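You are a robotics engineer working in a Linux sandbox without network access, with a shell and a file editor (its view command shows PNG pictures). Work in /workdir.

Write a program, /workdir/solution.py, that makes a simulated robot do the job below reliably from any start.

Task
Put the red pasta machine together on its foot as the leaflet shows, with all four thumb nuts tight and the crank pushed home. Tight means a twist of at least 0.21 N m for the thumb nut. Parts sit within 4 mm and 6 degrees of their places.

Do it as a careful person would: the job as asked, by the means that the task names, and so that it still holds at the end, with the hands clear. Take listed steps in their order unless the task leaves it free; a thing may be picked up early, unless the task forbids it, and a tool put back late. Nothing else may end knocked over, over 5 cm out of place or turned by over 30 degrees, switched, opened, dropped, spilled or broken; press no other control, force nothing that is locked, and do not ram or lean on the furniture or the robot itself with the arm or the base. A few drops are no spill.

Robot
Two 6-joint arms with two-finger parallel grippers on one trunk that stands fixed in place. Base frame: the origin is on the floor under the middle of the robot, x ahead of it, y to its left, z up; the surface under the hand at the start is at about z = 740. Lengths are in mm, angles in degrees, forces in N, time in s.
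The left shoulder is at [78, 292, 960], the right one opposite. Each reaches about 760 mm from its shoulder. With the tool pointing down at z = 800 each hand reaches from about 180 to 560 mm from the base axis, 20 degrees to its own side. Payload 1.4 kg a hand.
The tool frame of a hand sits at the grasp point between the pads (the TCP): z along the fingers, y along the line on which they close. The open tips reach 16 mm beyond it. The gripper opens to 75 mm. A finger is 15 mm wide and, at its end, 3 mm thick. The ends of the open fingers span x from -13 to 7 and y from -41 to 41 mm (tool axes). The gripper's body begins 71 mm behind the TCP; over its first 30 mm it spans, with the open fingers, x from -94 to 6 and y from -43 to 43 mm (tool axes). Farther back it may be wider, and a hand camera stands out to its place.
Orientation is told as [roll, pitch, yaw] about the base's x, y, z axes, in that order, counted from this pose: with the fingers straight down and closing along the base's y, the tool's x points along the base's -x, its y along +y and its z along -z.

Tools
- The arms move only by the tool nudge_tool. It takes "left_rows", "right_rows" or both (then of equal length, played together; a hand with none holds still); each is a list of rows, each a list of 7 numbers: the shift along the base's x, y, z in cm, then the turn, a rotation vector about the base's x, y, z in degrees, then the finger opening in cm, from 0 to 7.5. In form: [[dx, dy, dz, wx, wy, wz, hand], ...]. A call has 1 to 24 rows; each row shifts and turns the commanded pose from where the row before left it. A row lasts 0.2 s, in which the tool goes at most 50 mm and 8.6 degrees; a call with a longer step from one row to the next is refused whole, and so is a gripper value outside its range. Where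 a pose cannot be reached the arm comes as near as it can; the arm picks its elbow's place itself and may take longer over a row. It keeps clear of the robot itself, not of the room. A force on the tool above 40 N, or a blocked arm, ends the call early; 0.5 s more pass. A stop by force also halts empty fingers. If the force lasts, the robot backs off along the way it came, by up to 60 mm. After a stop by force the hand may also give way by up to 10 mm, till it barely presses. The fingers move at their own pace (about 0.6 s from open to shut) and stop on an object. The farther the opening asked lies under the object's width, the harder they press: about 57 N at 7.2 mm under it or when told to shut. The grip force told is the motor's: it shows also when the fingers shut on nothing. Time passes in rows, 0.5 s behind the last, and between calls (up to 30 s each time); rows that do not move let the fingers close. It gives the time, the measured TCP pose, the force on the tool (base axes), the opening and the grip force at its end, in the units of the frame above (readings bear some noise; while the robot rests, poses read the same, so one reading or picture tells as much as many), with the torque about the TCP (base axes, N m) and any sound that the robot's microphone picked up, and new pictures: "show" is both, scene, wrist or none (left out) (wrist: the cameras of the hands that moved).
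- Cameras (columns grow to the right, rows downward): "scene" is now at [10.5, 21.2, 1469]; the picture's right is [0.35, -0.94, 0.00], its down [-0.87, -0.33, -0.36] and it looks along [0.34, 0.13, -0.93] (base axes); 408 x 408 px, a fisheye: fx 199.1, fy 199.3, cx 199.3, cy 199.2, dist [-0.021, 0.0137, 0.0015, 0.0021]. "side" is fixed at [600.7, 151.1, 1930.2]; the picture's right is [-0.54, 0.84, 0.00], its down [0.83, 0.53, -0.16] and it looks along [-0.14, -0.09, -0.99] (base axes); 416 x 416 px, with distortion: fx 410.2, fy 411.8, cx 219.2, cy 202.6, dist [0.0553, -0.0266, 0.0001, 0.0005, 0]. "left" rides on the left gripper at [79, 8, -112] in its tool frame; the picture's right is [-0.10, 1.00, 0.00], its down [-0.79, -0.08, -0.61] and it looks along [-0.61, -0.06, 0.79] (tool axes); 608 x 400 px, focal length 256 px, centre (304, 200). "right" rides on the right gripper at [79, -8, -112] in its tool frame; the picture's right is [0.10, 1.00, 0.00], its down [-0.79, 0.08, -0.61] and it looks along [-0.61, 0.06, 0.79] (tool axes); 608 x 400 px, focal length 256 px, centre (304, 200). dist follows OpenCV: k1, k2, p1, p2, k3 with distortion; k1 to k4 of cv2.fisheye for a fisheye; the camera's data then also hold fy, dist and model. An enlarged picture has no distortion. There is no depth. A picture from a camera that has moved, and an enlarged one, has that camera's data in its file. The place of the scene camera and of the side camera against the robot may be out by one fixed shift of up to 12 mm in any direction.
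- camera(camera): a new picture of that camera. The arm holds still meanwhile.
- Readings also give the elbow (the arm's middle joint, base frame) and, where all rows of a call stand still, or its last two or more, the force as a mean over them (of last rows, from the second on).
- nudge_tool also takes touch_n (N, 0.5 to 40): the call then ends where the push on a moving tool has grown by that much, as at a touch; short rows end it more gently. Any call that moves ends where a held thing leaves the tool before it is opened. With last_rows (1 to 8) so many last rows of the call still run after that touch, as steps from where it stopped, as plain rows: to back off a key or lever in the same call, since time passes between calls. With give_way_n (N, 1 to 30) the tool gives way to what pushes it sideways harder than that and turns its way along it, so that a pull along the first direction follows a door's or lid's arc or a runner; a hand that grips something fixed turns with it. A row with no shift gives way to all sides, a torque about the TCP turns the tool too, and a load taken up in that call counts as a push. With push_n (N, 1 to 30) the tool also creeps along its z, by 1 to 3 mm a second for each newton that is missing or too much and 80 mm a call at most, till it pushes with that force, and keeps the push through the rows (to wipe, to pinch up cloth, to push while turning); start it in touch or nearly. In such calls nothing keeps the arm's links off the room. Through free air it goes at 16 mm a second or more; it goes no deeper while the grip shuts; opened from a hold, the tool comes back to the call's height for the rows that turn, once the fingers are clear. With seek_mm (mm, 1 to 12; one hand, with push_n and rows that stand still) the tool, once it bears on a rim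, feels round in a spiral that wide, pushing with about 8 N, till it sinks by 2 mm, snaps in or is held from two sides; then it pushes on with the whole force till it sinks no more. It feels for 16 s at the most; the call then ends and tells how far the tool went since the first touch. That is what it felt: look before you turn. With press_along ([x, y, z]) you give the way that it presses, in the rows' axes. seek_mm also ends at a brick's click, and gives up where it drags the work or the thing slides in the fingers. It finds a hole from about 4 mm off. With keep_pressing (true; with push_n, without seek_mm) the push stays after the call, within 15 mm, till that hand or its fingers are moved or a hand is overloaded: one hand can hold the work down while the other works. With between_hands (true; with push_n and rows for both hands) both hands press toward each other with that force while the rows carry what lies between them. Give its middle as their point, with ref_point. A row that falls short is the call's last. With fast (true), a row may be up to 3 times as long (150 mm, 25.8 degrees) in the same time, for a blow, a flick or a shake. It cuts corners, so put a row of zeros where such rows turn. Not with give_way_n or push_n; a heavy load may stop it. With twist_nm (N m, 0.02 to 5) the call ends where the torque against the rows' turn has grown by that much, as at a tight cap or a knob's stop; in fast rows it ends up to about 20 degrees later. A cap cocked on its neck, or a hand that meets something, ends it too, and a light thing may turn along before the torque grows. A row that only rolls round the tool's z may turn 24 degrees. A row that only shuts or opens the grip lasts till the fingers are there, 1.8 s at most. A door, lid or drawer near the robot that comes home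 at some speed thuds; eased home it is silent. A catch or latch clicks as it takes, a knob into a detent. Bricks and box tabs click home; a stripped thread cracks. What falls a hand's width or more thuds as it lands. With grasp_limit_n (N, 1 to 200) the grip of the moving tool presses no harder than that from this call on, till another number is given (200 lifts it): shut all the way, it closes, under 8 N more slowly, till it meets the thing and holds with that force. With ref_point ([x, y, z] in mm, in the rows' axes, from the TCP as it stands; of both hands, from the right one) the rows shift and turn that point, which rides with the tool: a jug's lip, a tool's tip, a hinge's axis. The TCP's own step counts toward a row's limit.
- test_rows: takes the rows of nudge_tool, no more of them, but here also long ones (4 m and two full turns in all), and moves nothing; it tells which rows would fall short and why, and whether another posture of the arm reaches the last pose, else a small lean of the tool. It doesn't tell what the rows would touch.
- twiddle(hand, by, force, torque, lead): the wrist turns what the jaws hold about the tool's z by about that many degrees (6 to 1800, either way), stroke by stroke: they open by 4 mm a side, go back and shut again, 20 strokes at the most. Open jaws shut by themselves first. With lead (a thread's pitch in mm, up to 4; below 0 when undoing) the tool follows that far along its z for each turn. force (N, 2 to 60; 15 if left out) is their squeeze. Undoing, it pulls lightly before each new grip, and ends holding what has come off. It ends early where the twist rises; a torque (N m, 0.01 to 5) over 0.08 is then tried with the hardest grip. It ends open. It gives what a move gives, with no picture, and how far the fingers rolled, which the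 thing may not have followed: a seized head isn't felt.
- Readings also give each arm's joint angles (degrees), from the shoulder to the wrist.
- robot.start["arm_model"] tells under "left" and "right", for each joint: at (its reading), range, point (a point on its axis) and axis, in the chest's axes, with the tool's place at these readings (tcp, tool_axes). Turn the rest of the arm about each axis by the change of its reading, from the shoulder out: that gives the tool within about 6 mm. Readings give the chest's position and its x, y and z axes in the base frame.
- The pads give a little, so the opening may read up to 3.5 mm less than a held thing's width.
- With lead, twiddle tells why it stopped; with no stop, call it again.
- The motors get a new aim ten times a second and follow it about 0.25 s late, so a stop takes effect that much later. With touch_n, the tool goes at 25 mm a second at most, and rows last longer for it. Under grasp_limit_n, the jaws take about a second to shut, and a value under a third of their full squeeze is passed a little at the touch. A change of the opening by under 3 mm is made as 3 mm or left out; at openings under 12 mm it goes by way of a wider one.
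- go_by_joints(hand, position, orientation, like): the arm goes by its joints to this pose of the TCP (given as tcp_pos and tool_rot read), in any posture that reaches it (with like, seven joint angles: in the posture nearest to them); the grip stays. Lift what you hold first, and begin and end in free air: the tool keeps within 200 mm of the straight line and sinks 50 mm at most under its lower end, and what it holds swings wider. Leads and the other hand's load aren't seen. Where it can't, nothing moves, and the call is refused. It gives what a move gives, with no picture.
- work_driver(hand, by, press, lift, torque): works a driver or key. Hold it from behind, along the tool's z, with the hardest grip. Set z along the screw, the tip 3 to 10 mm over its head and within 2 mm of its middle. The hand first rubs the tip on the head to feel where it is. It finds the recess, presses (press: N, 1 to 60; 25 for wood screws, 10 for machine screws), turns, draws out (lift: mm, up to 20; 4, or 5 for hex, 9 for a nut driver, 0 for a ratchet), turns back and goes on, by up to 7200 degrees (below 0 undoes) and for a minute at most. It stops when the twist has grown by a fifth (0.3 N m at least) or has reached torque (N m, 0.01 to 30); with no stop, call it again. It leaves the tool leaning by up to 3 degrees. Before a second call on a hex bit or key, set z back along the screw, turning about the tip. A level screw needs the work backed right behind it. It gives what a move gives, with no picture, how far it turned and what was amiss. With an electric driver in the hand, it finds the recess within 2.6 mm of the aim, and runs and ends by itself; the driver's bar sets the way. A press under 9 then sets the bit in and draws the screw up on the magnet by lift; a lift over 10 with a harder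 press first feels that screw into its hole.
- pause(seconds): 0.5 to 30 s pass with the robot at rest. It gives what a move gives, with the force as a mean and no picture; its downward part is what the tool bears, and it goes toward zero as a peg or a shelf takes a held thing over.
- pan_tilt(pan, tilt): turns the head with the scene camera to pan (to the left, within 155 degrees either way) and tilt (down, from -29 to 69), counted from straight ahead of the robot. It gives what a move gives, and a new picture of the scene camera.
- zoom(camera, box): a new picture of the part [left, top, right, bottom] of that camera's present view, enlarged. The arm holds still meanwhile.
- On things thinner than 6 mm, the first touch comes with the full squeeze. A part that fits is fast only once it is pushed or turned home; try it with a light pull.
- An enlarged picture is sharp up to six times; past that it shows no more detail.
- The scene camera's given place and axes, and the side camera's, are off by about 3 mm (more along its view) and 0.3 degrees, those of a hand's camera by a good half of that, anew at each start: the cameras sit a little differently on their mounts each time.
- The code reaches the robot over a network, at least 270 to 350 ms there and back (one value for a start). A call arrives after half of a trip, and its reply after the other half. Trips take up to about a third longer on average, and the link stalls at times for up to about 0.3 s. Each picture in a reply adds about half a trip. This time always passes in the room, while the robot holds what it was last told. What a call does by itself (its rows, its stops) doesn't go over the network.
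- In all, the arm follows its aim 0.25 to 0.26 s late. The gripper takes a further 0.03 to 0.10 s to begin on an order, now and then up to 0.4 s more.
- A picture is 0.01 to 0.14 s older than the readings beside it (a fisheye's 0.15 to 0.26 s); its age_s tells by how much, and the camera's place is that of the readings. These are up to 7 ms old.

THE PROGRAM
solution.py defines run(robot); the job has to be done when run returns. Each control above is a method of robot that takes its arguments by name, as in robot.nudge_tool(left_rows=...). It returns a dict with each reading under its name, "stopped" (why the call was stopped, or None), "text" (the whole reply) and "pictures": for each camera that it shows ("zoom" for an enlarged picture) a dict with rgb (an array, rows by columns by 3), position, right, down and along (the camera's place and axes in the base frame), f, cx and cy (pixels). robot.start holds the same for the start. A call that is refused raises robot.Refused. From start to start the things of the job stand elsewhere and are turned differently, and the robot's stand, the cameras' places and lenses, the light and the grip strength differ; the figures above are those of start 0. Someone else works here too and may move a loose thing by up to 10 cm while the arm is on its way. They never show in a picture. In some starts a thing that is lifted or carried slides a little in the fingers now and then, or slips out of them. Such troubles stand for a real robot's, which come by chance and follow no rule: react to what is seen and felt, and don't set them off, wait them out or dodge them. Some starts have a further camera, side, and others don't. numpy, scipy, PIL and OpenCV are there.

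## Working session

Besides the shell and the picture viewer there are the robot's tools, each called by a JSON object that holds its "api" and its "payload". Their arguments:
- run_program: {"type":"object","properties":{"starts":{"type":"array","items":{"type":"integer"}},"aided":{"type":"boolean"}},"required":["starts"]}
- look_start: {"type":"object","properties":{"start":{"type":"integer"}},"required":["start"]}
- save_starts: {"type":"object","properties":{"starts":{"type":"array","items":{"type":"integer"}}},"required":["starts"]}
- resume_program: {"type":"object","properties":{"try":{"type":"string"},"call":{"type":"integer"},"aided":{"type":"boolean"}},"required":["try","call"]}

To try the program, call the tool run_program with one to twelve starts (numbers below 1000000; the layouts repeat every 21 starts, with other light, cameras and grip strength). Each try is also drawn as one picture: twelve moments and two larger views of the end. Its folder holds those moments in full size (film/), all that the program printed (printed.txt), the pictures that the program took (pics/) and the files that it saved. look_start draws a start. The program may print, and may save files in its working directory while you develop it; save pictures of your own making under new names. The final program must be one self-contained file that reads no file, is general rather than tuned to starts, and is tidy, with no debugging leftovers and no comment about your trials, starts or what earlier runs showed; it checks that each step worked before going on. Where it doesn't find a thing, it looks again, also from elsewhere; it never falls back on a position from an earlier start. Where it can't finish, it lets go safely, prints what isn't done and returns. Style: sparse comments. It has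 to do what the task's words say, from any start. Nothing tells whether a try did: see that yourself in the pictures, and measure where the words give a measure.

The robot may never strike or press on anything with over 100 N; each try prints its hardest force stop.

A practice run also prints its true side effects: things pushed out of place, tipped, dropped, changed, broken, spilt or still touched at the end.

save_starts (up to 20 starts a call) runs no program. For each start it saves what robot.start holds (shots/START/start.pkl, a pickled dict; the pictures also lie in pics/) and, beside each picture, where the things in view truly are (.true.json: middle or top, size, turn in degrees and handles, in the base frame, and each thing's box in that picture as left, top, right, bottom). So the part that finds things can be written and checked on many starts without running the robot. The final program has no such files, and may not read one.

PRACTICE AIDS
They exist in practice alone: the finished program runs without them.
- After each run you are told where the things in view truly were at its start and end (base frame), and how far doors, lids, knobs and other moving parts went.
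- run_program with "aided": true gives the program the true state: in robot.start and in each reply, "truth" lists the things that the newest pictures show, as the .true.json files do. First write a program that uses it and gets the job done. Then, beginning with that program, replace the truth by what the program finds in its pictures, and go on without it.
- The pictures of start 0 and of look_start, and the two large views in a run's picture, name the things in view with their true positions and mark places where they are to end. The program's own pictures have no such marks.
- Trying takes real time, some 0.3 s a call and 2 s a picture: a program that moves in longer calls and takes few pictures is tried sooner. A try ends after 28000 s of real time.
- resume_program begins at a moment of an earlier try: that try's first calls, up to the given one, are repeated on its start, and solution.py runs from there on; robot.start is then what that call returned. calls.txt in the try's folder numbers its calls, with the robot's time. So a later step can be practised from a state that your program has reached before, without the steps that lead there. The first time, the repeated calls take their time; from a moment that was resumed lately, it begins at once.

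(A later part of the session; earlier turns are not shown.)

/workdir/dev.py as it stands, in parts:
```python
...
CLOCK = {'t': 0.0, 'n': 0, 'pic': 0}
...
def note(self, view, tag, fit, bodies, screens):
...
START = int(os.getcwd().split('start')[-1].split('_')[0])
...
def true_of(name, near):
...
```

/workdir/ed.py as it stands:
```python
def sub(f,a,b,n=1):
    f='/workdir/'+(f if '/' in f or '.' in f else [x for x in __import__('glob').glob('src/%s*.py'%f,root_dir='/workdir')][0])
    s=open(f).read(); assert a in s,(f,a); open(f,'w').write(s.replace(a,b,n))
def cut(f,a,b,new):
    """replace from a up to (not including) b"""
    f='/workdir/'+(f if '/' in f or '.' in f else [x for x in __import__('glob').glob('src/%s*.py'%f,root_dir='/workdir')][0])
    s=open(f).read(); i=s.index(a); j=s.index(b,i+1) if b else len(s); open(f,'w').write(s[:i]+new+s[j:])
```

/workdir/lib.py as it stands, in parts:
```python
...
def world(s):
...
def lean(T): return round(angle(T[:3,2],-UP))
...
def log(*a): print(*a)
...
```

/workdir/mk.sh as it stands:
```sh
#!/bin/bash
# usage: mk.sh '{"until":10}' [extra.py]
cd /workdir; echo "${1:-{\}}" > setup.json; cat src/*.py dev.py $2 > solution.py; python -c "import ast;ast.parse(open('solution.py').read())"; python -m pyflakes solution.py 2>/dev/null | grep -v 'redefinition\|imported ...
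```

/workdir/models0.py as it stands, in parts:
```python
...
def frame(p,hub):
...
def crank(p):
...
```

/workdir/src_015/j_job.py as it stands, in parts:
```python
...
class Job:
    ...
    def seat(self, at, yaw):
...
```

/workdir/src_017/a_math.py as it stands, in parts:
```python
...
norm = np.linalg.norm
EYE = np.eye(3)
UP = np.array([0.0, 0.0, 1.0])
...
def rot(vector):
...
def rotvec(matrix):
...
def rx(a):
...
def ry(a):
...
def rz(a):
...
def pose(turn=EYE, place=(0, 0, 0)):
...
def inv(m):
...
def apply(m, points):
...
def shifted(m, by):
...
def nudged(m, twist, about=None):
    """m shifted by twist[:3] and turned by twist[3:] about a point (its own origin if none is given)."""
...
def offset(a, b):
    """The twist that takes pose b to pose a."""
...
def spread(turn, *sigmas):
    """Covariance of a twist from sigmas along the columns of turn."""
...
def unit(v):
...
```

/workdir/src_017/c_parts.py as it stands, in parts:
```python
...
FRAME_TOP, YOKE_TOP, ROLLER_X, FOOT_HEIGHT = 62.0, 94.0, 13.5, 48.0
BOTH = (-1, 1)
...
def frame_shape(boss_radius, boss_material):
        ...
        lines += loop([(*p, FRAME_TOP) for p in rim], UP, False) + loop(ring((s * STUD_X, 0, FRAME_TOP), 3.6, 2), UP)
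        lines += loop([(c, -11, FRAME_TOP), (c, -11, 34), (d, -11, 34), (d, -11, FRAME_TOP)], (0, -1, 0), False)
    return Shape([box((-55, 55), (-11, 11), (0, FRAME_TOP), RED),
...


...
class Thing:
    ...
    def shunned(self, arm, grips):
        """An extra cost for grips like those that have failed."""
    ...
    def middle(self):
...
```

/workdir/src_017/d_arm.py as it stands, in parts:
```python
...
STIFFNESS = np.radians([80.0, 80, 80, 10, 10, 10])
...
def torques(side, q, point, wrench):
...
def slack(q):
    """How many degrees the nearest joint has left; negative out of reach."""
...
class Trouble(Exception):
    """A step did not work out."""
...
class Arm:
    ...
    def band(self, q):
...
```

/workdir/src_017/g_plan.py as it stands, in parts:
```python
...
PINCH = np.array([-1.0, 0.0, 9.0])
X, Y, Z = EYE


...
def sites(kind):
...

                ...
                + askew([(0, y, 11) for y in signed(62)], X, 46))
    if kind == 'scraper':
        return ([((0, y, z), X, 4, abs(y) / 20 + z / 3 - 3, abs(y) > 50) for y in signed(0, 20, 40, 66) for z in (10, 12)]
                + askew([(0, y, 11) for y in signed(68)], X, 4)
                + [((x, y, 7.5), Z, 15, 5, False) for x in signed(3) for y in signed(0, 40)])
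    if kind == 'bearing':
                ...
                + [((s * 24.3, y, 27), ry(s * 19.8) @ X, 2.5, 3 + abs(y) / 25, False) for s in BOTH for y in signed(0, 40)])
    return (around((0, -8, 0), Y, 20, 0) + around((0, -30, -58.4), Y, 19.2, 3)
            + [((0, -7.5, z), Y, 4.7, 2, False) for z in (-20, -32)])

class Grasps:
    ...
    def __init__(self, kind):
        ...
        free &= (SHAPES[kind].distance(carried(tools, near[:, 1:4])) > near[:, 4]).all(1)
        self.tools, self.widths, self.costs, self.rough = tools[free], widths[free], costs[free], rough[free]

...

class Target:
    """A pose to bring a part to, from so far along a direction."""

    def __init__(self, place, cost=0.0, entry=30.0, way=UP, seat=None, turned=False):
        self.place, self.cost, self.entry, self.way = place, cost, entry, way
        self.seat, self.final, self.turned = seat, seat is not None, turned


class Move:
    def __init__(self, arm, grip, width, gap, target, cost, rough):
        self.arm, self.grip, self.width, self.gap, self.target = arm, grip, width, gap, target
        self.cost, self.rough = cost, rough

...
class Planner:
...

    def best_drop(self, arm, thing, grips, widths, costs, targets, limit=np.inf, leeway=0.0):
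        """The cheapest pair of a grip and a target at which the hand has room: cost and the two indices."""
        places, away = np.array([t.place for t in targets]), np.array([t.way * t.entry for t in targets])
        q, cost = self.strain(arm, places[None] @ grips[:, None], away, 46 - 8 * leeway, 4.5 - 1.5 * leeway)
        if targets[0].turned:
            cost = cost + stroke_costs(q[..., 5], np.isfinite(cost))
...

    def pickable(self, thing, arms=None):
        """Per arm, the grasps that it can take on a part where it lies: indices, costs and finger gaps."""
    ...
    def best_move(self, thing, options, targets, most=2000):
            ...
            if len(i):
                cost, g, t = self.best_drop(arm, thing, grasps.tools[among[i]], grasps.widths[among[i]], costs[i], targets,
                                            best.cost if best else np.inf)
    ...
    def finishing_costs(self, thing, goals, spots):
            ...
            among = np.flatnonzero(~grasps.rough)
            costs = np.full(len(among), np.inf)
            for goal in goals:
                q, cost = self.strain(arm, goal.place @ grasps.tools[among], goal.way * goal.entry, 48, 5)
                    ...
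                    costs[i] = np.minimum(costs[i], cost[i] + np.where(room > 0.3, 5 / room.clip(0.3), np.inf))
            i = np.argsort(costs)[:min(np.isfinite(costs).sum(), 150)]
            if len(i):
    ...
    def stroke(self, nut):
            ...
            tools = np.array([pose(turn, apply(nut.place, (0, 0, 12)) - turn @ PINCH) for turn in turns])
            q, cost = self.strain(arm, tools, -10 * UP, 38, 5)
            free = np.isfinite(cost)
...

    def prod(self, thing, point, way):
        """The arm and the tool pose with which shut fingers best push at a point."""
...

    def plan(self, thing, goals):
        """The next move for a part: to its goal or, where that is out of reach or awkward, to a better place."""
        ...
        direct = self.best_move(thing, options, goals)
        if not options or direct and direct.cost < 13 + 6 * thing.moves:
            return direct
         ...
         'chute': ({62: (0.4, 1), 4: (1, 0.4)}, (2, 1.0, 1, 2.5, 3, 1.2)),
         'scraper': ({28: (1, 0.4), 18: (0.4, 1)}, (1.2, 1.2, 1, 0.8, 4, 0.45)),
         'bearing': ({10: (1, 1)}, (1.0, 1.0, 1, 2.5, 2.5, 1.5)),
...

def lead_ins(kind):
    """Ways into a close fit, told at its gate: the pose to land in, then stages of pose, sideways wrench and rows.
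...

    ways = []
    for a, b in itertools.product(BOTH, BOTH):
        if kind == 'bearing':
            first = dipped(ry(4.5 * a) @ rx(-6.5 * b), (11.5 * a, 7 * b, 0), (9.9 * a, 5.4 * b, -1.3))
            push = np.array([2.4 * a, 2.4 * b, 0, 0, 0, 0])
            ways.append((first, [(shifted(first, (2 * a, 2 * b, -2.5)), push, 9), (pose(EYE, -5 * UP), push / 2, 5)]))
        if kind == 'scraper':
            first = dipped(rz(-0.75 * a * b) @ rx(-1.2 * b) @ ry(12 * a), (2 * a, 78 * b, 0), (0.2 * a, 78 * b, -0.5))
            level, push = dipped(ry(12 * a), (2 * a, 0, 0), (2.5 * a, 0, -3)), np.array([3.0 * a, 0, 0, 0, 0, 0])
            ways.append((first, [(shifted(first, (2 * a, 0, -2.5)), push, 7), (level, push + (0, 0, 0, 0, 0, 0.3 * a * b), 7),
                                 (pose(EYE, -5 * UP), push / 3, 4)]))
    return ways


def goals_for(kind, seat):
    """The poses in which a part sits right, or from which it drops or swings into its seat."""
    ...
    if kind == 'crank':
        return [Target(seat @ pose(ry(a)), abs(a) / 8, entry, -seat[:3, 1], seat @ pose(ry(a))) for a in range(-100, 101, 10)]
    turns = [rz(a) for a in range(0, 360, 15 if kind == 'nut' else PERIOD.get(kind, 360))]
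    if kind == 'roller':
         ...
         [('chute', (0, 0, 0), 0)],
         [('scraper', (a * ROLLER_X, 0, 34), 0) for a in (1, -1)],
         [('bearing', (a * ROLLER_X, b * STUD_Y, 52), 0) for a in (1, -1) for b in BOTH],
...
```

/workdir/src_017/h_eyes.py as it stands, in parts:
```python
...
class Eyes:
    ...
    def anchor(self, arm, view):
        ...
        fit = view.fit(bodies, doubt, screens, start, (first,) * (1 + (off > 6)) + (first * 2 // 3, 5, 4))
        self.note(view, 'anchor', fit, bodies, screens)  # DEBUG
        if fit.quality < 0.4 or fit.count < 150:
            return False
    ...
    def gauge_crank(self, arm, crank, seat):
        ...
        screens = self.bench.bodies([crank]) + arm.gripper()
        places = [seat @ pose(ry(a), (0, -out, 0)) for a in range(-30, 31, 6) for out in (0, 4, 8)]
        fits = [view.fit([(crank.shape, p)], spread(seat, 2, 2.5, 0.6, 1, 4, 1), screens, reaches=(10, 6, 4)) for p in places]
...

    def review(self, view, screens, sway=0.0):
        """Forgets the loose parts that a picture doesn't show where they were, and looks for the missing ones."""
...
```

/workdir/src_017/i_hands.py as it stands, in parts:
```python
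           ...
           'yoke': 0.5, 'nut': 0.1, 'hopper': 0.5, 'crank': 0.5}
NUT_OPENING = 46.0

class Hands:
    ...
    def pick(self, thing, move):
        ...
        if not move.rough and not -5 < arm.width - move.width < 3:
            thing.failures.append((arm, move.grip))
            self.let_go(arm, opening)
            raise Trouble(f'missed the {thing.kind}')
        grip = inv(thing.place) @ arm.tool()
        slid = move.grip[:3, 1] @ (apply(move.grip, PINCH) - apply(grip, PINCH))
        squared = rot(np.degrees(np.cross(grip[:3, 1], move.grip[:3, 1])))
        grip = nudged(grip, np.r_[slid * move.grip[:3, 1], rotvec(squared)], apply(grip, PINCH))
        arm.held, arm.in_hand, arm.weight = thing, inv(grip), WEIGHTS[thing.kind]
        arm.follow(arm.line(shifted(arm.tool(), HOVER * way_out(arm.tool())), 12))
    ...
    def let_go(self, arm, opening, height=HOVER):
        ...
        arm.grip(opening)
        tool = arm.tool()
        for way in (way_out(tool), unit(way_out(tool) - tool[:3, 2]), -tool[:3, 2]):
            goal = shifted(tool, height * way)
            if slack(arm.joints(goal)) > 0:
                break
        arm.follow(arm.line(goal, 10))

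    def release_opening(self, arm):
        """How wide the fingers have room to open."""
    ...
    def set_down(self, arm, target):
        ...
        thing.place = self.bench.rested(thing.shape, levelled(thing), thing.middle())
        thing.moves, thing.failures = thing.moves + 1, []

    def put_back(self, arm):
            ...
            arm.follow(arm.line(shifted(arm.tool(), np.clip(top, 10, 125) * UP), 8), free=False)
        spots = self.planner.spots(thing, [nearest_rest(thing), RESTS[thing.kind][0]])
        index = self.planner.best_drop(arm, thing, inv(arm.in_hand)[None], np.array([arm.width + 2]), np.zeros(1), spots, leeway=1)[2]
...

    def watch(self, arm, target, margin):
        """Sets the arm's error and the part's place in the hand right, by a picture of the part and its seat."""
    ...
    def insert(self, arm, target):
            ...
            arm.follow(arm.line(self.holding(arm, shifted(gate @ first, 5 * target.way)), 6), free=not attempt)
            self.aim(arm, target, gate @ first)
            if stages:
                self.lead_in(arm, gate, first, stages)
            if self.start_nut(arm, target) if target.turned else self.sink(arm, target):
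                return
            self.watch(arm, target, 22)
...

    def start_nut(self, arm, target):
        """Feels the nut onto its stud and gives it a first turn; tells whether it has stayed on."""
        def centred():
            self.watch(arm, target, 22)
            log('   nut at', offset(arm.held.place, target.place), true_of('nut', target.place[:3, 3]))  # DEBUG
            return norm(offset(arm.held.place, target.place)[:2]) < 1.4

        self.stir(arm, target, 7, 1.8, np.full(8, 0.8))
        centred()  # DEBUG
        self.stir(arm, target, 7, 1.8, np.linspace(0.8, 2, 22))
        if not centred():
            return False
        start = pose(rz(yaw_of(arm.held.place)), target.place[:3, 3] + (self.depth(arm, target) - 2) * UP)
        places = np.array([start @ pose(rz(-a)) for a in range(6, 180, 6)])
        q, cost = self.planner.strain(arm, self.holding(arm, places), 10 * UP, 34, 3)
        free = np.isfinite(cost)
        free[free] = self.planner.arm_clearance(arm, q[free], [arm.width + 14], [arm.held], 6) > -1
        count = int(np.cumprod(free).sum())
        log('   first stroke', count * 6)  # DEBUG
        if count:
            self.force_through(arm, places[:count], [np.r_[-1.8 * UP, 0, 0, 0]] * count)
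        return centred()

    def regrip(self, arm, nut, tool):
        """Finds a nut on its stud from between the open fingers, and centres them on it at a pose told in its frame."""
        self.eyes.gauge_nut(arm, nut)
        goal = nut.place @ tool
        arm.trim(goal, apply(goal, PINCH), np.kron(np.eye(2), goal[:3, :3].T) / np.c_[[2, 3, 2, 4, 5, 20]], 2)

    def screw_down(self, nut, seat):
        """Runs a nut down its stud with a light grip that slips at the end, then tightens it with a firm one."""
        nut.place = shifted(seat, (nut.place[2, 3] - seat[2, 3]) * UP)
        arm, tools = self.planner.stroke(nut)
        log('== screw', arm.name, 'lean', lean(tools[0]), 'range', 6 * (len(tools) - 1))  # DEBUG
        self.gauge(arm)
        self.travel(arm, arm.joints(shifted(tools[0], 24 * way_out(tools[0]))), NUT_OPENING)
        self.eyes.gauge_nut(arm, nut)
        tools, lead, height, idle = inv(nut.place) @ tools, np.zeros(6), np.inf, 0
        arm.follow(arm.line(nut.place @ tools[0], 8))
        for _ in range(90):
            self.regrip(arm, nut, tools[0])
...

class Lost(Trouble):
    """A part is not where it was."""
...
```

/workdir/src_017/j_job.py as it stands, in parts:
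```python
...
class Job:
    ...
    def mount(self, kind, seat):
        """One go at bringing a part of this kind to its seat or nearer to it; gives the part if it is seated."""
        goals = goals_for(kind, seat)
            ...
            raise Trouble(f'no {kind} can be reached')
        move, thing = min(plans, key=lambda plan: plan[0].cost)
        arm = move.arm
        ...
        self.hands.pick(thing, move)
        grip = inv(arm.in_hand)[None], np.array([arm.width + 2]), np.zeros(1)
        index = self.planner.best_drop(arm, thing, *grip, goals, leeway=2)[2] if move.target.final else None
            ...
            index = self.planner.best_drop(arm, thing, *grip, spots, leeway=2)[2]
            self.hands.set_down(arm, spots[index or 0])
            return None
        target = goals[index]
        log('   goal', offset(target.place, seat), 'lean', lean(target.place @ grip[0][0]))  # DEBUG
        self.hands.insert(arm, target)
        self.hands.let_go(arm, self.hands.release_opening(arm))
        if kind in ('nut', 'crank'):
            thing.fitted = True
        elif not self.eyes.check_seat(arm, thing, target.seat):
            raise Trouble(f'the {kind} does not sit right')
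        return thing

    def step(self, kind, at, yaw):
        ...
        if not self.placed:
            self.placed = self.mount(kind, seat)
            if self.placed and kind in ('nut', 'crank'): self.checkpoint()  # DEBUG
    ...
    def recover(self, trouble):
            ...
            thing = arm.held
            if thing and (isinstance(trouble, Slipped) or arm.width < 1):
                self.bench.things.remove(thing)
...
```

```bash
cd /workdir; export OMP_NUM_THREADS=1 OPENBLAS_NUM_THREADS=1; cat > e.py <<'E'
from ed import *
sub('c_',"(c, -11, 34), (d, -11, 34)","(c, -11, 40), (d, -11, 40)")
sub('g_',"(a * ROLLER_X, 0, 34)","(a * ROLLER_X, 0, 40)")
sub('g_',"'scraper': ({28: (1, 0.4), 18: (0.4, 1)}, (1.2, 1.2, 1, 0.8, 4, 0.45))","'scraper': ({22: (1, 0.4), 12: (0.5, 1)}, (1.1, 1.2, 1, 0.7, 4, 0.5))")
cut('g_',"    ways = []\n    for a, b in itertools.product(BOTH, BOTH):","def goals_for",'''    ways = []
    for a, b in itertools.product(BOTH, BOTH) if kind == 'bearing' else ():
        first = dipped(ry(4.5 * a) @ rx(-6.5 * b), (11.5 * a, 7 * b, 0), (9.9 * a, 5.4 * b, -1.3))
        push = np.array([2.4 * a, 2.4 * b, 0, 0, 0, 0])
        ways.append((first, [(shifted(first, (2 * a, 2 * b, -2.5)), push, 9), (pose(EYE, -5 * UP), push / 2, 5)]))
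    for a in BOTH if kind == 'scraper' else ():
        first, push = dipped(ry(22 * a), (2 * a, 0, 0), (0, 0, -0.5)), np.array([2.0 * a, 0, 0, 0, 0, 0])
        ways.append((first, [(shifted(first, (1.5 * a, 0, -3)), push, 7), (pose(EYE, (0.5 * a, 0, -5)), push / 2, 8)]))
    return ways


''')
# the camera should see an end of a scraper
sub('g_',"        self.tools, self.widths, self.costs, self.rough = tools[free]","""        if kind == 'scraper':
            ends = carried(np.linalg.inv(tools), np.array([(0, -83, 7), (0, 83, 7)])) - LENS
            costs = costs + 4 * ~((unit(ends) @ GAZE > 0.82) & (ends[..., 0] > -70)).any(1)
        self.tools, self.widths, self.costs, self.rough = tools[free]""")
sub('g_',"X, Y, Z = EYE\n","LENS, GAZE = np.array([79.0, 0.0, -112.0]), np.array([-0.61, 0.0, 0.79])\nX, Y, Z = EYE\n")
sub('g_',"""        q, cost = self.strain(arm, places[None] @ grips[:, None], away, 46 - 8 * leeway, 4.5 - 1.5 * leeway)
""","""        tools = places[None] @ grips[:, None]
        q, cost = self.strain(arm, tools, away, 46 - 8 * leeway, 5.5 - 1.5 * leeway)
        if targets[0].final:
            cost = cost + (6 * (tools[..., 2, :3] @ GAZE + 0.5).clip(0)) ** 2
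""")
sub('g_',"""        self.seat, self.final, self.turned = seat, seat is not None, turned
""","""        self.seat, self.final, self.turned = seat, seat is not None, turned

    def adopt(self, place, axis):
        \"\"\"Takes over how a part is turned about an axis round which it looks the same.\"\"\"
        turn = pose(rot(axis * (rotvec(inv(self.place) @ place) @ axis)))
        self.place, self.seat = self.place @ turn, self.seat @ turn
""")
sub('g_',"def lead_ins(kind)","ROUND = {'nut': Z, 'roller': Y, 'crank': Y}\n\n\ndef lead_ins(kind)")
sub('g_',"q, cost = self.strain(arm, tools, -10 * UP, 38, 5)","q, cost = self.strain(arm, tools, -10 * UP, 40, 8)")
cut('g_',"    def prod(self","    def plan(self",'''    def pushing_grip(self, crank, seat):
        """The arm and the grip on the crank's hub with which it is best pushed in."""
        grasps, push, best = self.grasps('crank'), np.r_[seat[:3, 1], 0, 0, 0], (np.inf, None, None)
        among = np.flatnonzero(norm(carried(grasps.tools, PINCH[None])[:, 0, ::2], axis=1) < 4)
        for arm in self.arms:
            costs = self.picks(arm, crank, seat, among)[0] / 3 + crank.shunned(arm, grasps.tools[among])
            for i in np.flatnonzero(np.isfinite(costs)):
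                q = arm.joints(seat @ grasps.tools[among[i]])
                cost = costs[i] + 100 * np.abs(torques(arm.side, q, seat[:3, 3], push)[3:]).max() + (16 - slack(q)).clip(0)
                best = min(best, (cost, arm, grasps.tools[among[i]]), key=lambda b: b[0])
        if best[1] is None:
            raise Trouble('the crank cannot be pushed')
        return best[1:]

''')
sub('g_',"around((0, -8, 0), Y, 20, 0)","around((0, -9, 0), Y, 20, 0)")
sub('g_',"abs(a) / 8, entry, -seat[:3, 1]","abs(a) / 5, entry, -seat[:3, 1]")
# anchor
sub('h_',"""        self.note(view, 'anchor', fit, bodies, screens)  # DEBUG
""","""        if fit.quality < 0.72:
            others = [view.fit(bodies, doubt, screens, shifted(fit.motion, s * step), (14, 9, 5, 4))
                      for step in (view.place[:3, :3] * (4, 4, 7)).T for s in BOTH]
            fit = max([fit] + others, key=lambda f: f.quality + 0.04 * (f is fit))
        self.note(view, 'anchor', fit, bodies, screens)  # DEBUG
""")
cut('h_',"        places = [seat @ pose(ry(a), (0, -out, 0))","    def review(",'''        places = [seat @ pose(rx(out / 2) @ ry(a), (0, -out, 0)) for a in range(-24, 25, 6) for out in (0, 5, 10)]
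        fits = [view.fit([(crank.shape, p)], spread(seat, 2, 2.5, 0.6, 1.5, 4, 1), screens, reaches=(10, 6, 4)) for p in places]
        fit, place = max(zip(fits, places), key=lambda r: (r[0].quality - 0.45) * r[0].count)
        self.note(view, 'crank', fit, [(crank.shape, place)], screens)  # DEBUG
        if fit.quality < 0.55:
            raise Lost(crank)
        crank.place = fit.motion @ place
        log('   crank', offset(inv(seat) @ crank.place, np.eye(4)), true_of('crank', crank.middle()))  # DEBUG
        return offset(inv(seat) @ crank.place, np.eye(4))

''')
cut('i_',"        tool = arm.tool()\n        for way in (way_out(tool)","    def release_opening",'''        tool = arm.tool()
        paths = [arm.joints(np.array([shifted(tool, far * way) for far in np.linspace(0, height, 6)[1:]]))
                 for way in (way_out(tool), unit(way_out(tool) - tool[:3, 2]), -tool[:3, 2])]
        paths = [path for path in paths if slack(path).min() > min(2, slack(arm.q) - 0.5)]
        arm.follow(paths[0] if paths else arm.sweep(arm.q, arm.q - (0, height / 8, 0, 0, 0, 0), 10))

''')
sub('i_',"""            self.aim(arm, target, gate @ first)
""","""            self.aim(arm, target, gate @ first)
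            if arm.held.kind in ROUND:
                target.adopt(arm.held.place, ROUND[arm.held.kind])
                gate = shifted(target.place, (target.entry - 14) * target.way)
""")
cut('i_',"    def start_nut(self","class Lost",'''    def start_nut(self, arm, target):
        """Feels the nut onto its stud and gives it a first turn; tells whether it is on."""
        for sways in (np.full(8, 0.8), np.linspace(1, 3, 22)):
            self.stir(arm, target, 5.5, 1.5, sways)
            self.watch(arm, target, 22)
            log('   nut at', offset(arm.held.place, target.place), true_of('nut', target.place[:3, 3]))  # DEBUG
            if self.depth(arm, target) < 8.8 and norm(offset(arm.held.place, target.place)[:2]) < 2.2:
                break
        else:
            return False
        start = shifted(target.place, (self.depth(arm, target) - 2) * UP)
        places = np.array([start @ pose(rz(-a)) for a in range(8, 180, 8)])
        q, cost = self.planner.strain(arm, self.holding(arm, places), 20 * UP, 36, 6)
        free = np.isfinite(cost)
        free[free] = self.planner.arm_clearance(arm, q[free], [arm.width + 14], [arm.held], 6) > -1
        count = int(np.cumprod(free).sum())
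        log('   first stroke', count * 8)  # DEBUG
        if count:
            self.force_through(arm, places[:count], [np.r_[-1.8 * UP, 0, 0, 0]] * count)
        return True

    def regrip(self, arm, nut, tool):
        """Finds a nut on its stud from between the open fingers, and centres them on it at a pose told in its frame."""
        self.eyes.gauge_nut(arm, nut)
        goal = nut.place @ tool
        arm.trim(goal, apply(goal, PINCH), np.kron(np.eye(2), goal[:3, :3].T) / np.c_[[2, 3, 2, 4, 5, 20]], 2)

    def tighten(self, arm, path):
        """A slow stroke with a firm grip; tells whether the twist has stopped it."""
        arm.grip(0, 30)
        if abs(arm.width - 26.5) > 3.5:
            raise Trouble('missed the nut')
        fine = [q for a, b in zip(path, path[1:]) for q in np.linspace(a, b, 3)[1:]]
        aims = [arm.rest_aim(q) + way * arm.band(q) for q, way in zip(fine, arm.leads(fine, arm.LEAST_STEP))]
        q0 = arm.tool()  # DEBUG
        tight = arm.send(aims, twist_nm=0.3)
        log('   tighten', tight, 'turned', offset(arm.tool(), q0), arm.torque, arm.force, arm.heard.split('stopped')[-1][:150] if tight else '')  # DEBUG
        return tight

    def screw_down(self, nut, seat):
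        """Runs a nut down its stud with a light grip that slips at the end, then tightens it with a firm one."""
        nut.place = shifted(seat, (nut.place[2, 3] - seat[2, 3]) * UP)
        arm, tools = self.planner.stroke(nut)
        log('== screw', arm.name, 'lean', lean(tools[0]), 'range', 6 * (len(tools) - 1))  # DEBUG
        self.gauge(arm)
        self.travel(arm, arm.joints(shifted(tools[0], 24 * way_out(tools[0]))), NUT_OPENING)
        self.eyes.gauge_nut(arm, nut)
        tools, lead, fall = inv(nut.place) @ tools, np.zeros(6), NUT_PITCH * (len(tools) - 1) / 60
        arm.follow(arm.line(nut.place @ tools[0], 8))
        try:
            heights = []
            while len(heights) < 14 / fall:
                if len(heights) % 2 == 0 or heights[-1] < 1.5:
                    self.regrip(arm, nut, tools[0])
                heights.append(nut.place[2, 3] - seat[2, 3])
                path = arm.joints(nut.place @ tools)
                log('   height %.2f' % heights[-1], true_of('nut', seat[:3, 3]))  # DEBUG
                if heights[-1] > 1.2 or heights[-1] > 0.4 and np.sum(np.array(heights) < 1.2) * fall < 1.2:
                    arm.stride(path[3::3], 0, grasp_limit_n=12)
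                    log('   stroke lag', offset(arm.tool(), arm.tool(path[3::3][-1])), 'width', arm.width, arm.torque)  # DEBUG
                elif self.tighten(arm, path):
                    self.nut_tests(arm, nut, seat)  # DEBUG
                    return
                arm.stride(path[::3][-2::-1], NUT_OPENING, lead)
                lead = np.clip(lead + 0.6 * (path[0] - arm.q), -2, 2)
                nut.place = shifted(nut.place, -min(fall, max(heights[-1], 0)) * UP)
            raise Trouble('the nut does not get tight')
        finally:
            self.let_go(arm, NUT_OPENING, 30)

    def push_home(self, crank, seat):
        """Takes the crank by its hub, turns it to hang straight down and presses it in."""
        way, crank.place = seat[:3, 1], seat
        arm, grip = self.planner.pushing_grip(crank, seat)
        log('== push', arm.name, (seat @ grip)[:3, 2], arm.joints(seat @ grip))  # DEBUG
        self.gauge(arm)
        tool = shifted(seat @ grip, -8 * way)
        self.travel(arm, arm.joints(shifted(tool, 35 * way_out(tool))), 42)
        try:
            for height in (14, 0):
                off = self.eyes.gauge_crank(arm, crank, seat)
                tool = seat @ pose(ry(off[4]), (0, min(off[1], 0), 0)) @ grip
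                goal = shifted(tool, height * way_out(tool))
                arm.follow(arm.line(goal, 8))
            self.eyes.gauge_crank(arm, crank, seat)
            arm.trim(goal, apply(goal, PINCH), np.kron(np.eye(2), goal[:3, :3].T) / np.c_[[1.5, 3, 1.5, 3, 4, 3]])
            arm.grip(0)
            log('   width', arm.width)  # DEBUG
            if abs(arm.width - 19) > 3:
                raise Trouble('missed the crank')
            for _ in range(3):
                off = self.eyes.gauge_crank(arm, crank, seat)
                goal = nudged(arm.tool(), np.r_[(0.5 - off[1]) * way, -off[4] * way], seat[:3, 3])
                arm.follow(arm.line(goal, 3), free=False)
                if abs(off[4]) < 2 and off[1] > -3:
                    break
            ramp = PUSH * np.r_[np.linspace(0, 1, 11), np.ones(5), np.linspace(1, 0, 8)]
            arm.press([arm.joints(goal)] * len(ramp), np.outer(ramp, np.r_[way, 0, 0, 0]), apply(inv(goal), seat[:3, 3]))
            log('   pushed', offset(arm.tool(), goal), arm.force)  # DEBUG
            self.crank_tests(arm, crank, seat)  # DEBUG
        finally:
            self.let_go(arm, 42, 35)
        off = self.eyes.gauge_crank(arm, crank, seat)
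        if off[1] < -3 or abs(off[4]) > 4:
            crank.failures.append((arm, grip))
            raise Trouble('the crank is not home')


''')
sub('i_',"NUT_OPENING = 46.0","NUT_OPENING, NUT_PITCH, PUSH = 46.0, 1.0, 32.0")
cut('i_',"        spots = self.planner.spots(thing, [nearest_rest(thing), RESTS","    def watch(",'''        for leeway, count in ((1, 140), (3, 2000)):
            spots = self.planner.spots(thing, [nearest_rest(thing), RESTS[thing.kind][0]], count)
            index = self.planner.best_drop(arm, thing, inv(arm.in_hand)[None], np.array([arm.width + 2]), np.zeros(1), spots,
                                           leeway=leeway)[2]
            if index is not None:
                return self.set_down(arm, spots[index])
        raise Trouble(f'there is no place to set the {thing.kind} down')

''')
sub('j_',"key=lambda plan: plan[0].cost)","key=lambda plan: plan[0].cost + 6 * (not plan[0].target.final))")
sub('j_',"""        self.hands.insert(arm, target)
        self.hands.let_go(arm, self.hands.release_opening(arm))
        if kind in ('nut', 'crank'):
            thing.fitted = True
        elif not self.eyes.check_seat(arm, thing, target.seat):
            raise Trouble(f'the {kind} does not sit right')
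        return thing
""","""        thing.failures.append((arm, move.grip))
        self.hands.insert(arm, target)
        thing.fitted, self.placed, thing.failures = True, thing, []
        self.hands.let_go(arm, self.hands.release_opening(arm))
        if kind not in ('nut', 'crank') and not self.eyes.check_seat(arm, thing, target.seat):
            self.placed = None
            raise Trouble(f'the {kind} does not sit right')
""")
sub('j_',"seat or nearer to it; gives the part if it is seated.","seat or nearer to it.")
sub('j_',"            self.hands.set_down(arm, spots[index or 0])\n            return None","            return self.hands.set_down(arm, spots[index or 0])")
sub('j_',"self.placed = self.mount(kind, seat)","self.mount(kind, seat)")
sub('i_',"thing.moves, thing.failures = thing.moves + 1, []","thing.moves += 1")
E
python e.py
cat > x1.py <<'E'
def nut_tests(self, arm, nut, seat):
    if START % 21 not in (4, 20) or CLOCK.get('nut_tested'): return
    CLOCK['nut_tested'] = 1; q0 = arm.tool()
    for over in (0, 1.5, 3, 4.5):
        goal = arm.joints(nudged(q0, np.r_[0, 0, 0, -over * UP], seat[:3, 3]))
        arm.send([arm.rest_aim(goal)] * 5); log('   over', over, 'moved', offset(arm.tool(), q0), arm.torque, arm.force)
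    arm.send([arm.rest_aim(arm.q)] * 2)
def crank_tests(self, arm, crank, seat):
    self.eyes.gauge_crank(arm, crank, seat); t0 = arm.tool(); q = arm.q
    arm.send([arm.rest_aim(q, np.r_[-3 * seat[:3, 1], 0, 0, 0], PINCH)] * 6); log('   pull', offset(arm.tool(), t0), arm.force)
    self.eyes.gauge_crank(arm, crank, seat)
    arm.send([arm.rest_aim(q, np.r_[4 * seat[:3, 1], 0, 0, 0], PINCH)] * 6 + [arm.rest_aim(q)] * 2)
Hands.nut_tests, Hands.crank_tests = nut_tests, crank_tests
E
cat > t.py <<'E'
from lib import *
for s in (1,4,13,20,0,7):
    b,P=world(s);f=b.foot.place
    for step in STEPS[:-1]:
        for kind,at,yaw in step:
            if kind=='hopper':continue
            th=[t for t in b.things if t.kind==kind and not t.fitted][0];th.place=f@pose(rz(yaw),at);th.fitted=True
    out=[]
    for t in b.things:
        if t.kind=='nut':
            arm,tools=P.stroke(t);out.append('%s lean %d range %d'%(arm.name,lean(tools[0]),6*len(tools)-6))
    print(s,f[:2,3],out)
    th=[t for t in b.things if t.kind=='hopper'][0];t0=time.time();m=P.plan(th,goals_for('hopper',f@pose(EYE,(0,0,94))));print('  hopper',m.arm.name,m.cost,m.target.final,apply(m.grip,PINCH),lean(m.target.place@m.grip),time.time()-t0)
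    th.place=f@pose(EYE,(0,0,94));th.fitted=True
    c=[t for t in b.things if t.kind=='crank'][0];seat=f@pose(EYE,(0,-110,30));b.things=[t for t in b.things if t.fitted or t is c]
    for it in range(3):
        t0=time.time();m=P.plan(c,goals_for('crank',seat))
        if not m: print('  none');break
        print('  crank',m.arm.name,'%.1f'%m.cost,m.target.final,apply(m.grip,PINCH),lean(c.place@m.grip),lean(m.target.place@m.grip),offset(inv(seat)@m.target.place,np.eye(4))[4].round() if m.target.final else '',round(time.time()-t0,1));c.place=m.target.place;c.moves+=1
        if m.target.final:break
    arm,g=P.pushing_grip(c,seat);q=arm.joints(seat@g);print('  push',arm.name,(seat@g)[:3,2],(seat@g)[:3,1],apply(g,PINCH),q,torques(arm.side,q,seat[:3,3],np.r_[seat[:3,1]*32,0,0,0])/STIFFNESS)
E
python t.py
```

```text
1 [519.82   1.84] ['right lean 45 range 126', 'left lean 45 range 126', 'right lean 9 range 180', 'left lean 9 range 186']
  hopper left 4.007664573722733 True [ 0.  69.4 27. ] 27 0.28173065185546875
  crank right 14.9 False [  0.   -7.5 -20. ] 0 0  2.1
  crank right 15.0 False [  0.   -7.5 -32. ] 0 0  1.0
  crank right 22.8 True [  2.86 -30.47 -57.63] 17 10 -80.0 0.0
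  push right [ 0.09  0.95 -0.3 ] [ 0.97 -0.01  0.26] [ -0.24 -11.85   0.9 ] [ 0.   62.74 85.97 15.05 18.11 91.32] [10.49 -0.02 -0.04 -0.11 -2.6   0.  ]
4 [509.47  -2.16] ['right lean 45 range 132', 'left lean 45 range 132', 'right lean 9 range 192', 'left lean 9 range 192']
  hopper left 3.489658236292652 True [ 0.  69.4 23. ] 18 0.023085832595825195
  crank right 15.0 False [  0.   -7.5 -20. ] 0 0  1.0
  crank right 14.9 False [  0.   -7.5 -32. ] 0 0  1.0
  crank right 22.6 True [  2.9  -30.   -57.62] 15 5 -80.0 0.0
  push right [ 0.01  0.95 -0.31] [ 1.   -0.01  0.  ] [  0.   -11.85   0.93] [-0.51 64.5  80.86 34.68 18.   89.96] [10.24  0.    0.    0.   -2.6  -0.  ]
13 [519.7   98.48] ['right lean 54 range 108', 'left lean 36 range 144', 'left lean 36 range 150', 'left lean 9 range 192']
  hopper left 3.171925887252766 True [  0.  -69.4  27. ] 18 0.026594877243041992
  crank right 18.4 False [  0.   -7.5 -20. ] 0 0  0.9
  crank left 15.7 False [  0.   -7.5 -20. ] 0 0  1.0
  crank left 15.7 False [  0.   -7.5 -20. ] 0 0  0.9
  push right [-0.08  0.95 -0.3 ] [-0.97 -0.    0.26] [  0.24 -11.85   0.9 ] [ 14.26  58.46  74.18  19.76  19.68 -45.22] [ 10.54  -0.8   -1.58  -7.13 -12.49   0.  ]
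20 [524.11  50.12] ['right lean 54 range 120', 'left lean 54 range 144', 'right lean 27 range 150', 'left lean 9 range 192']
  hopper left 3.1942780278227305 True [ 0.  69.4 27. ] 18 0.013390541076660156
  crank right 17.0 False [  0.   -7.5 -20. ] 0 0  1.0
  crank right 16.4 False [  0.   -7.5 -20. ] 0 0  0.9
  crank right 23.6 True [  2.76 -30.93 -57.66] 23 19 -80.0 0.0
  push right [ 0.23  0.89 -0.39] [ 0.87 -0.    0.5 ] [ -0.68 -11.67   1.18] [  6.8   56.03  98.75 -15.    30.99 101.67] [10.62 -0.39 -0.8  -2.06 -7.66  0.  ]
0 [519.15  97.43] ['right lean 54 range 108', 'left lean 36 range 144', 'left lean 36 range 150', 'left lean 9 range 192']
  hopper left 3.1775176363454984 True [  0.  -69.4  27. ] 18 0.03990459442138672
  crank right 18.4 False [  0.   -7.5 -20. ] 0 0  1.0
  crank left 15.7 False [  0.   -7.5 -20. ] 0 0  1.0
  crank left 15.7 False [  0.   -7.5 -20. ] 0 0  1.0
  push right [-0.08  0.95 -0.3 ] [-0.97  0.    0.26] [  0.24 -11.85   0.9 ] [ 14.17  58.23  74.63  19.61  19.67 -45.3 ] [ 10.52  -0.8   -1.58  -7.12 -12.51   0.  ]
7 [518.46   4.03] ['right lean 45 range 126', 'left lean 45 range 126', 'right lean 18 range 174', 'left lean 9 range 192']
  hopper left 3.9991333221254757 True [ 0.  69.4 27. ] 27 0.025103330612182617
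  crank right 15.4 False [  0.   -7.5 -20. ] 0 0  1.0
  crank right 15.0 False [  0.   -7.5 -20. ] 0 0  1.0
  crank right 22.7 True [  2.86 -30.47 -57.63] 17 10 -80.0 0.0
  push right [-0.    0.95 -0.31] [1. 0. 0.] [  0.   -11.85   0.93] [ 0.27 66.74 75.82 37.18 18.   90.27] [10.53 -0.   -0.01 -0.02 -2.6   0.  ]
```

```bash
cd /workdir; export OMP_NUM_THREADS=1 OPENBLAS_NUM_THREADS=1; cat > e.py <<'E'
from ed import *
cut('g_',"class Target:","    def adopt(",'''class Target:
    """A pose to bring a part to, from so far along a direction; the hand may have to shift on from there."""

    def __init__(self, place, cost=0.0, entry=30.0, way=UP, seat=None, turned=False, onward=None):
        self.place, self.cost, self.entry, self.way = place, cost, entry, way
        self.seat, self.final, self.turned, self.onward = seat, seat is not None, turned, onward

''')
cut('g_',"    def best_drop(self","    def pickable(",'''    def drops(self, arm, thing, grips, widths, costs, targets, limit=np.inf, leeway=0.0, enough=1):
        """The cost of each pair of a grip and a target; room for the hand is checked till enough cheap ones are found."""
        places, away = np.array([t.place for t in targets]), np.array([t.way * t.entry for t in targets])
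        tools = places[None] @ grips[:, None]
        q, cost = self.strain(arm, tools, away, 46 - 8 * leeway, 5.5 - 1.5 * leeway)
        postures = [q]
        if targets[0].final:
            cost = cost + (6 * (tools[..., 2, :3] @ GAZE + 0.5).clip(0)) ** 2
        if targets[0].turned:
            cost = cost + stroke_costs(q[..., 5], np.isfinite(cost))
        if targets[0].onward is not None:
            q, more = self.strain(arm, raised(tools, np.array([t.onward for t in targets])), HOVER * UP, 35, 4 - leeway)
            postures, cost = postures + [q], cost + more / 4
        cost = (cost + costs[:, None] + [t.cost for t in targets]).ravel()
        order, total = np.argsort(cost)[:8000], np.full(len(cost), np.inf)
        for start in range(0, len(order), 200):
            i = order[start:start + 200]
            i = i[cost[i] + 0.8 < min(limit, np.sort(total)[:enough][-1])]
            if not len(i):
                break
            width = widths[i // len(targets)]
            room = leeway + np.min([self.arm_clearance(arm, q.reshape(-1, 6)[i], [width, width + 5], [thing], 6) for q in postures], 0)
            total[i] = cost[i] + np.where(room > 0.3, 5 / room.clip(0.3), np.inf)
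        return np.where(total < limit, total, np.inf).reshape(len(grips), -1)

    def best_target(self, arm, targets, leeway=2.0):
        """The best of the targets for the part in a hand, if it can reach any."""
        costs = self.drops(arm, arm.held, inv(arm.in_hand)[None], np.array([arm.width + 2]), np.zeros(1), targets, leeway=leeway)
        return targets[np.argmin(costs)] if np.isfinite(costs).any() else None

''')
cut('g_',"                cost, g, t = self.best_drop(","        return best\n\n    def spots",'''                total = self.drops(arm, thing, grasps.tools[among[i]], grasps.widths[among[i]], costs[i], targets,
                                   best.cost if best else np.inf)
                g, t = np.unravel_index(np.argmin(total), total.shape)
                if np.isfinite(total[g, t]):
                    k = among[i[g]]
                    best = Move(arm, grasps.tools[k], grasps.widths[k], gaps[i[g]], targets[t], total[g, t], grasps.rough[k])
''')
cut('g_',"            costs = np.full(len(among), np.inf)\n            for goal","            i = np.argsort(costs)[:min(np.isfinite(costs).sum(), 150)]",'''            costs = self.drops(arm, thing, grasps.tools[among], grasps.widths[among], grasps.costs[among], goals, 30, 0, 1000).min(1)
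''')
cut('g_',"        return [Target(seat @ pose(ry(a)), abs(a) / 5","    turns = [rz(a) for a in range(0, 360, 15 if",'''        turned = {a: seat @ pose(ry(a)) for a in range(-110, 111, 10)}
        return [Target(place, abs(a) / 25, entry, -seat[:3, 1], place,
                       onward=apply(turned[np.clip(a, -30, 30)], HANDLE) - apply(place, HANDLE)) for a, place in turned.items()]
''')
sub('g_',"around((0, -9, 0), Y, 20, 0) + around((0, -30, -58.4), Y, 19.2, 3)\n            + [((0, -7.5, z), Y, 4.7, 2, False) for z in (-20, -32)])","around((0, -9, 0), Y, 20, 2, 15, True) + around(HANDLE, Y, 19.2, 1, 10) + around(HANDLE - 16 * Y, Y, 19.2, 2, 10)\n            + [((0, -7.5, z), Y, 4.7, 2, True) for z in (-20, -32)])")
sub('g_',"X, Y, Z = EYE\n","HANDLE = np.array([0.0, -30.0, -58.4])\nX, Y, Z = EYE\n")
cut('i_',"            index = self.planner.best_drop(arm, thing, inv","        raise Trouble(f'there is no place",'''            spot = spots and self.planner.best_target(arm, spots, leeway)
            if spot:
                return self.set_down(arm, spot)
''')
cut('j_',"        grip = inv(arm.in_hand)[None]","        thing.failures.append",'''        target = self.planner.best_target(arm, goals) if move.target.final else None
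        if not target:
            spots = [move.target] * (not move.target.final) or self.planner.waystations(thing, goals)
            spot = spots and self.planner.best_target(arm, spots)
            return self.hands.set_down(arm, spot) if spot else self.hands.put_back(arm)
        log('   goal', offset(target.place, seat), 'lean', lean(target.place @ inv(arm.in_hand)))  # DEBUG
''')
sub('j_',"""thing, []
""","""thing, []
        if kind == 'crank':
            self.hands.swing_down(arm, seat)
""")
sub('i_',"    def push_home(self",'''    def swing_down(self, arm, seat):
        """Lets the crank down along its arc, the handle turning in a light grip."""
        start, tool = offset(inv(seat) @ arm.held.place, np.eye(4))[4], arm.tool()
        handles = np.array([apply(seat @ pose(ry(a)), HANDLE) for a in np.linspace(start, 0, 19)])
        q, cost = self.planner.strain(arm, raised(np.array([tool] * 19), handles - handles[0] + 1.5 * seat[:3, 1]), 20 * UP, 30, 2)
        free = np.isfinite(cost)
        free[free] = self.planner.arm_clearance(arm, q[free], [arm.width + 10], [arm.held], 6) > -1
        count = int(np.cumprod(free).sum())
        log('   swing down from', start, 'steps', count)  # DEBUG
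        if count > 1:
            arm.grip(0, 3)
            arm.follow(q[1:count], free=False)
            arm.held.place = seat @ pose(ry(start * (19 - count) / 18))

    def push_home(self''')
sub('i_',"            arm.held.place = seat @ pose(ry(start * (19 - count) / 18))\n","")
E
python e.py; sed -i 's/    out=\[\]/    out=[]/' t.py; python t.py | grep -v 'push\|hopper\|range'
```

```text
  crank right 8.6 True [  0.  -46.  -58.4] 18 21 -100.0 2.1
  crank right 8.1 True [  0.  -30.  -58.4] 27 27 -90.0 0.0
  crank right 9.9 True [  0.  -30.  -58.4] 27 29 -100.0 0.0
  crank right 8.5 True [  0.  -30.  -58.4] 27 29 -100.0 0.0
  crank right 9.9 True [  0.  -30.  -58.4] 27 29 -100.0 0.1
  crank right 8.6 True [  0.  -46.  -58.4] 18 21 -100.0 0.0
```

```bash
cd /workdir; export OMP_NUM_THREADS=1 OPENBLAS_NUM_THREADS=1; cat > e.py <<'E'
from ed import *
sub('g_',"abs(a) / 25, entry","abs(a) / 14, entry")
sub('g_',"direct.cost < 13 + 6 * thing.moves","direct.cost < 13 + 6 * (thing.moves + (thing.kind == 'crank'))")
sub('i_',"""        self.eyes.gauge_nut(arm, nut)
        tools, lead, fall = inv(nut.place) @ tools, np.zeros(6), NUT_PITCH * (len(tools) - 1) / 60
""","""        tools, lead, fall = inv(nut.place) @ tools, np.zeros(6), NUT_PITCH * (len(tools) - 1) / 60
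        self.eyes.gauge_nut(arm, nut)
""")
sub('j_',"            if thing and (isinstance(trouble, Slipped)","""            if thing and thing.fitted:
                self.hands.let_go(arm, arm.width + 16)
            elif thing and (isinstance(trouble, Slipped)""")
E
python e.py; ./mk.sh '{"secs":3000,"troubles":7}' x1.py; python t_plan.py 1 13
```

```text
1 11s di:L10(18>18)L4(18>18) cr:R11(36>36)R4(18>18) ch:L8(27>27) sc:R8(36>36) sc:R5(27>27) be:R3(18>18) be:L3(18>18) be:L11(45>45) be:L3(18>18) ro:R2(4>26) ro:R5(1>48) yo:L7(9>9)R4(18>18) yo:L4(18>18) nu:R7(27>27) nu:R9(9>9)L7(27>27) nu:R4(27>27) nu:R9(45>45)L3(18>18) ho:L4(27>27)
13 7s di:L4(18>18) cr:R~17(45>45)L4(27>27) ch:L10(18>18) sc:R8(10>0)L3(27>27) sc:R11(45>45) be:L4(27>27) be:L2(9>9) be:R4(27>27) be:L2(9>9) ro:L3(28>27) ro:R5(2>48) yo:L5(27>27) yo:L8(36>36) nu:L9(36>36) nu:R7(9>9)L5(27>27) nu:R5(27>27) nu:R6(36>36)L2(9>9) ho:L3(18>18)
```

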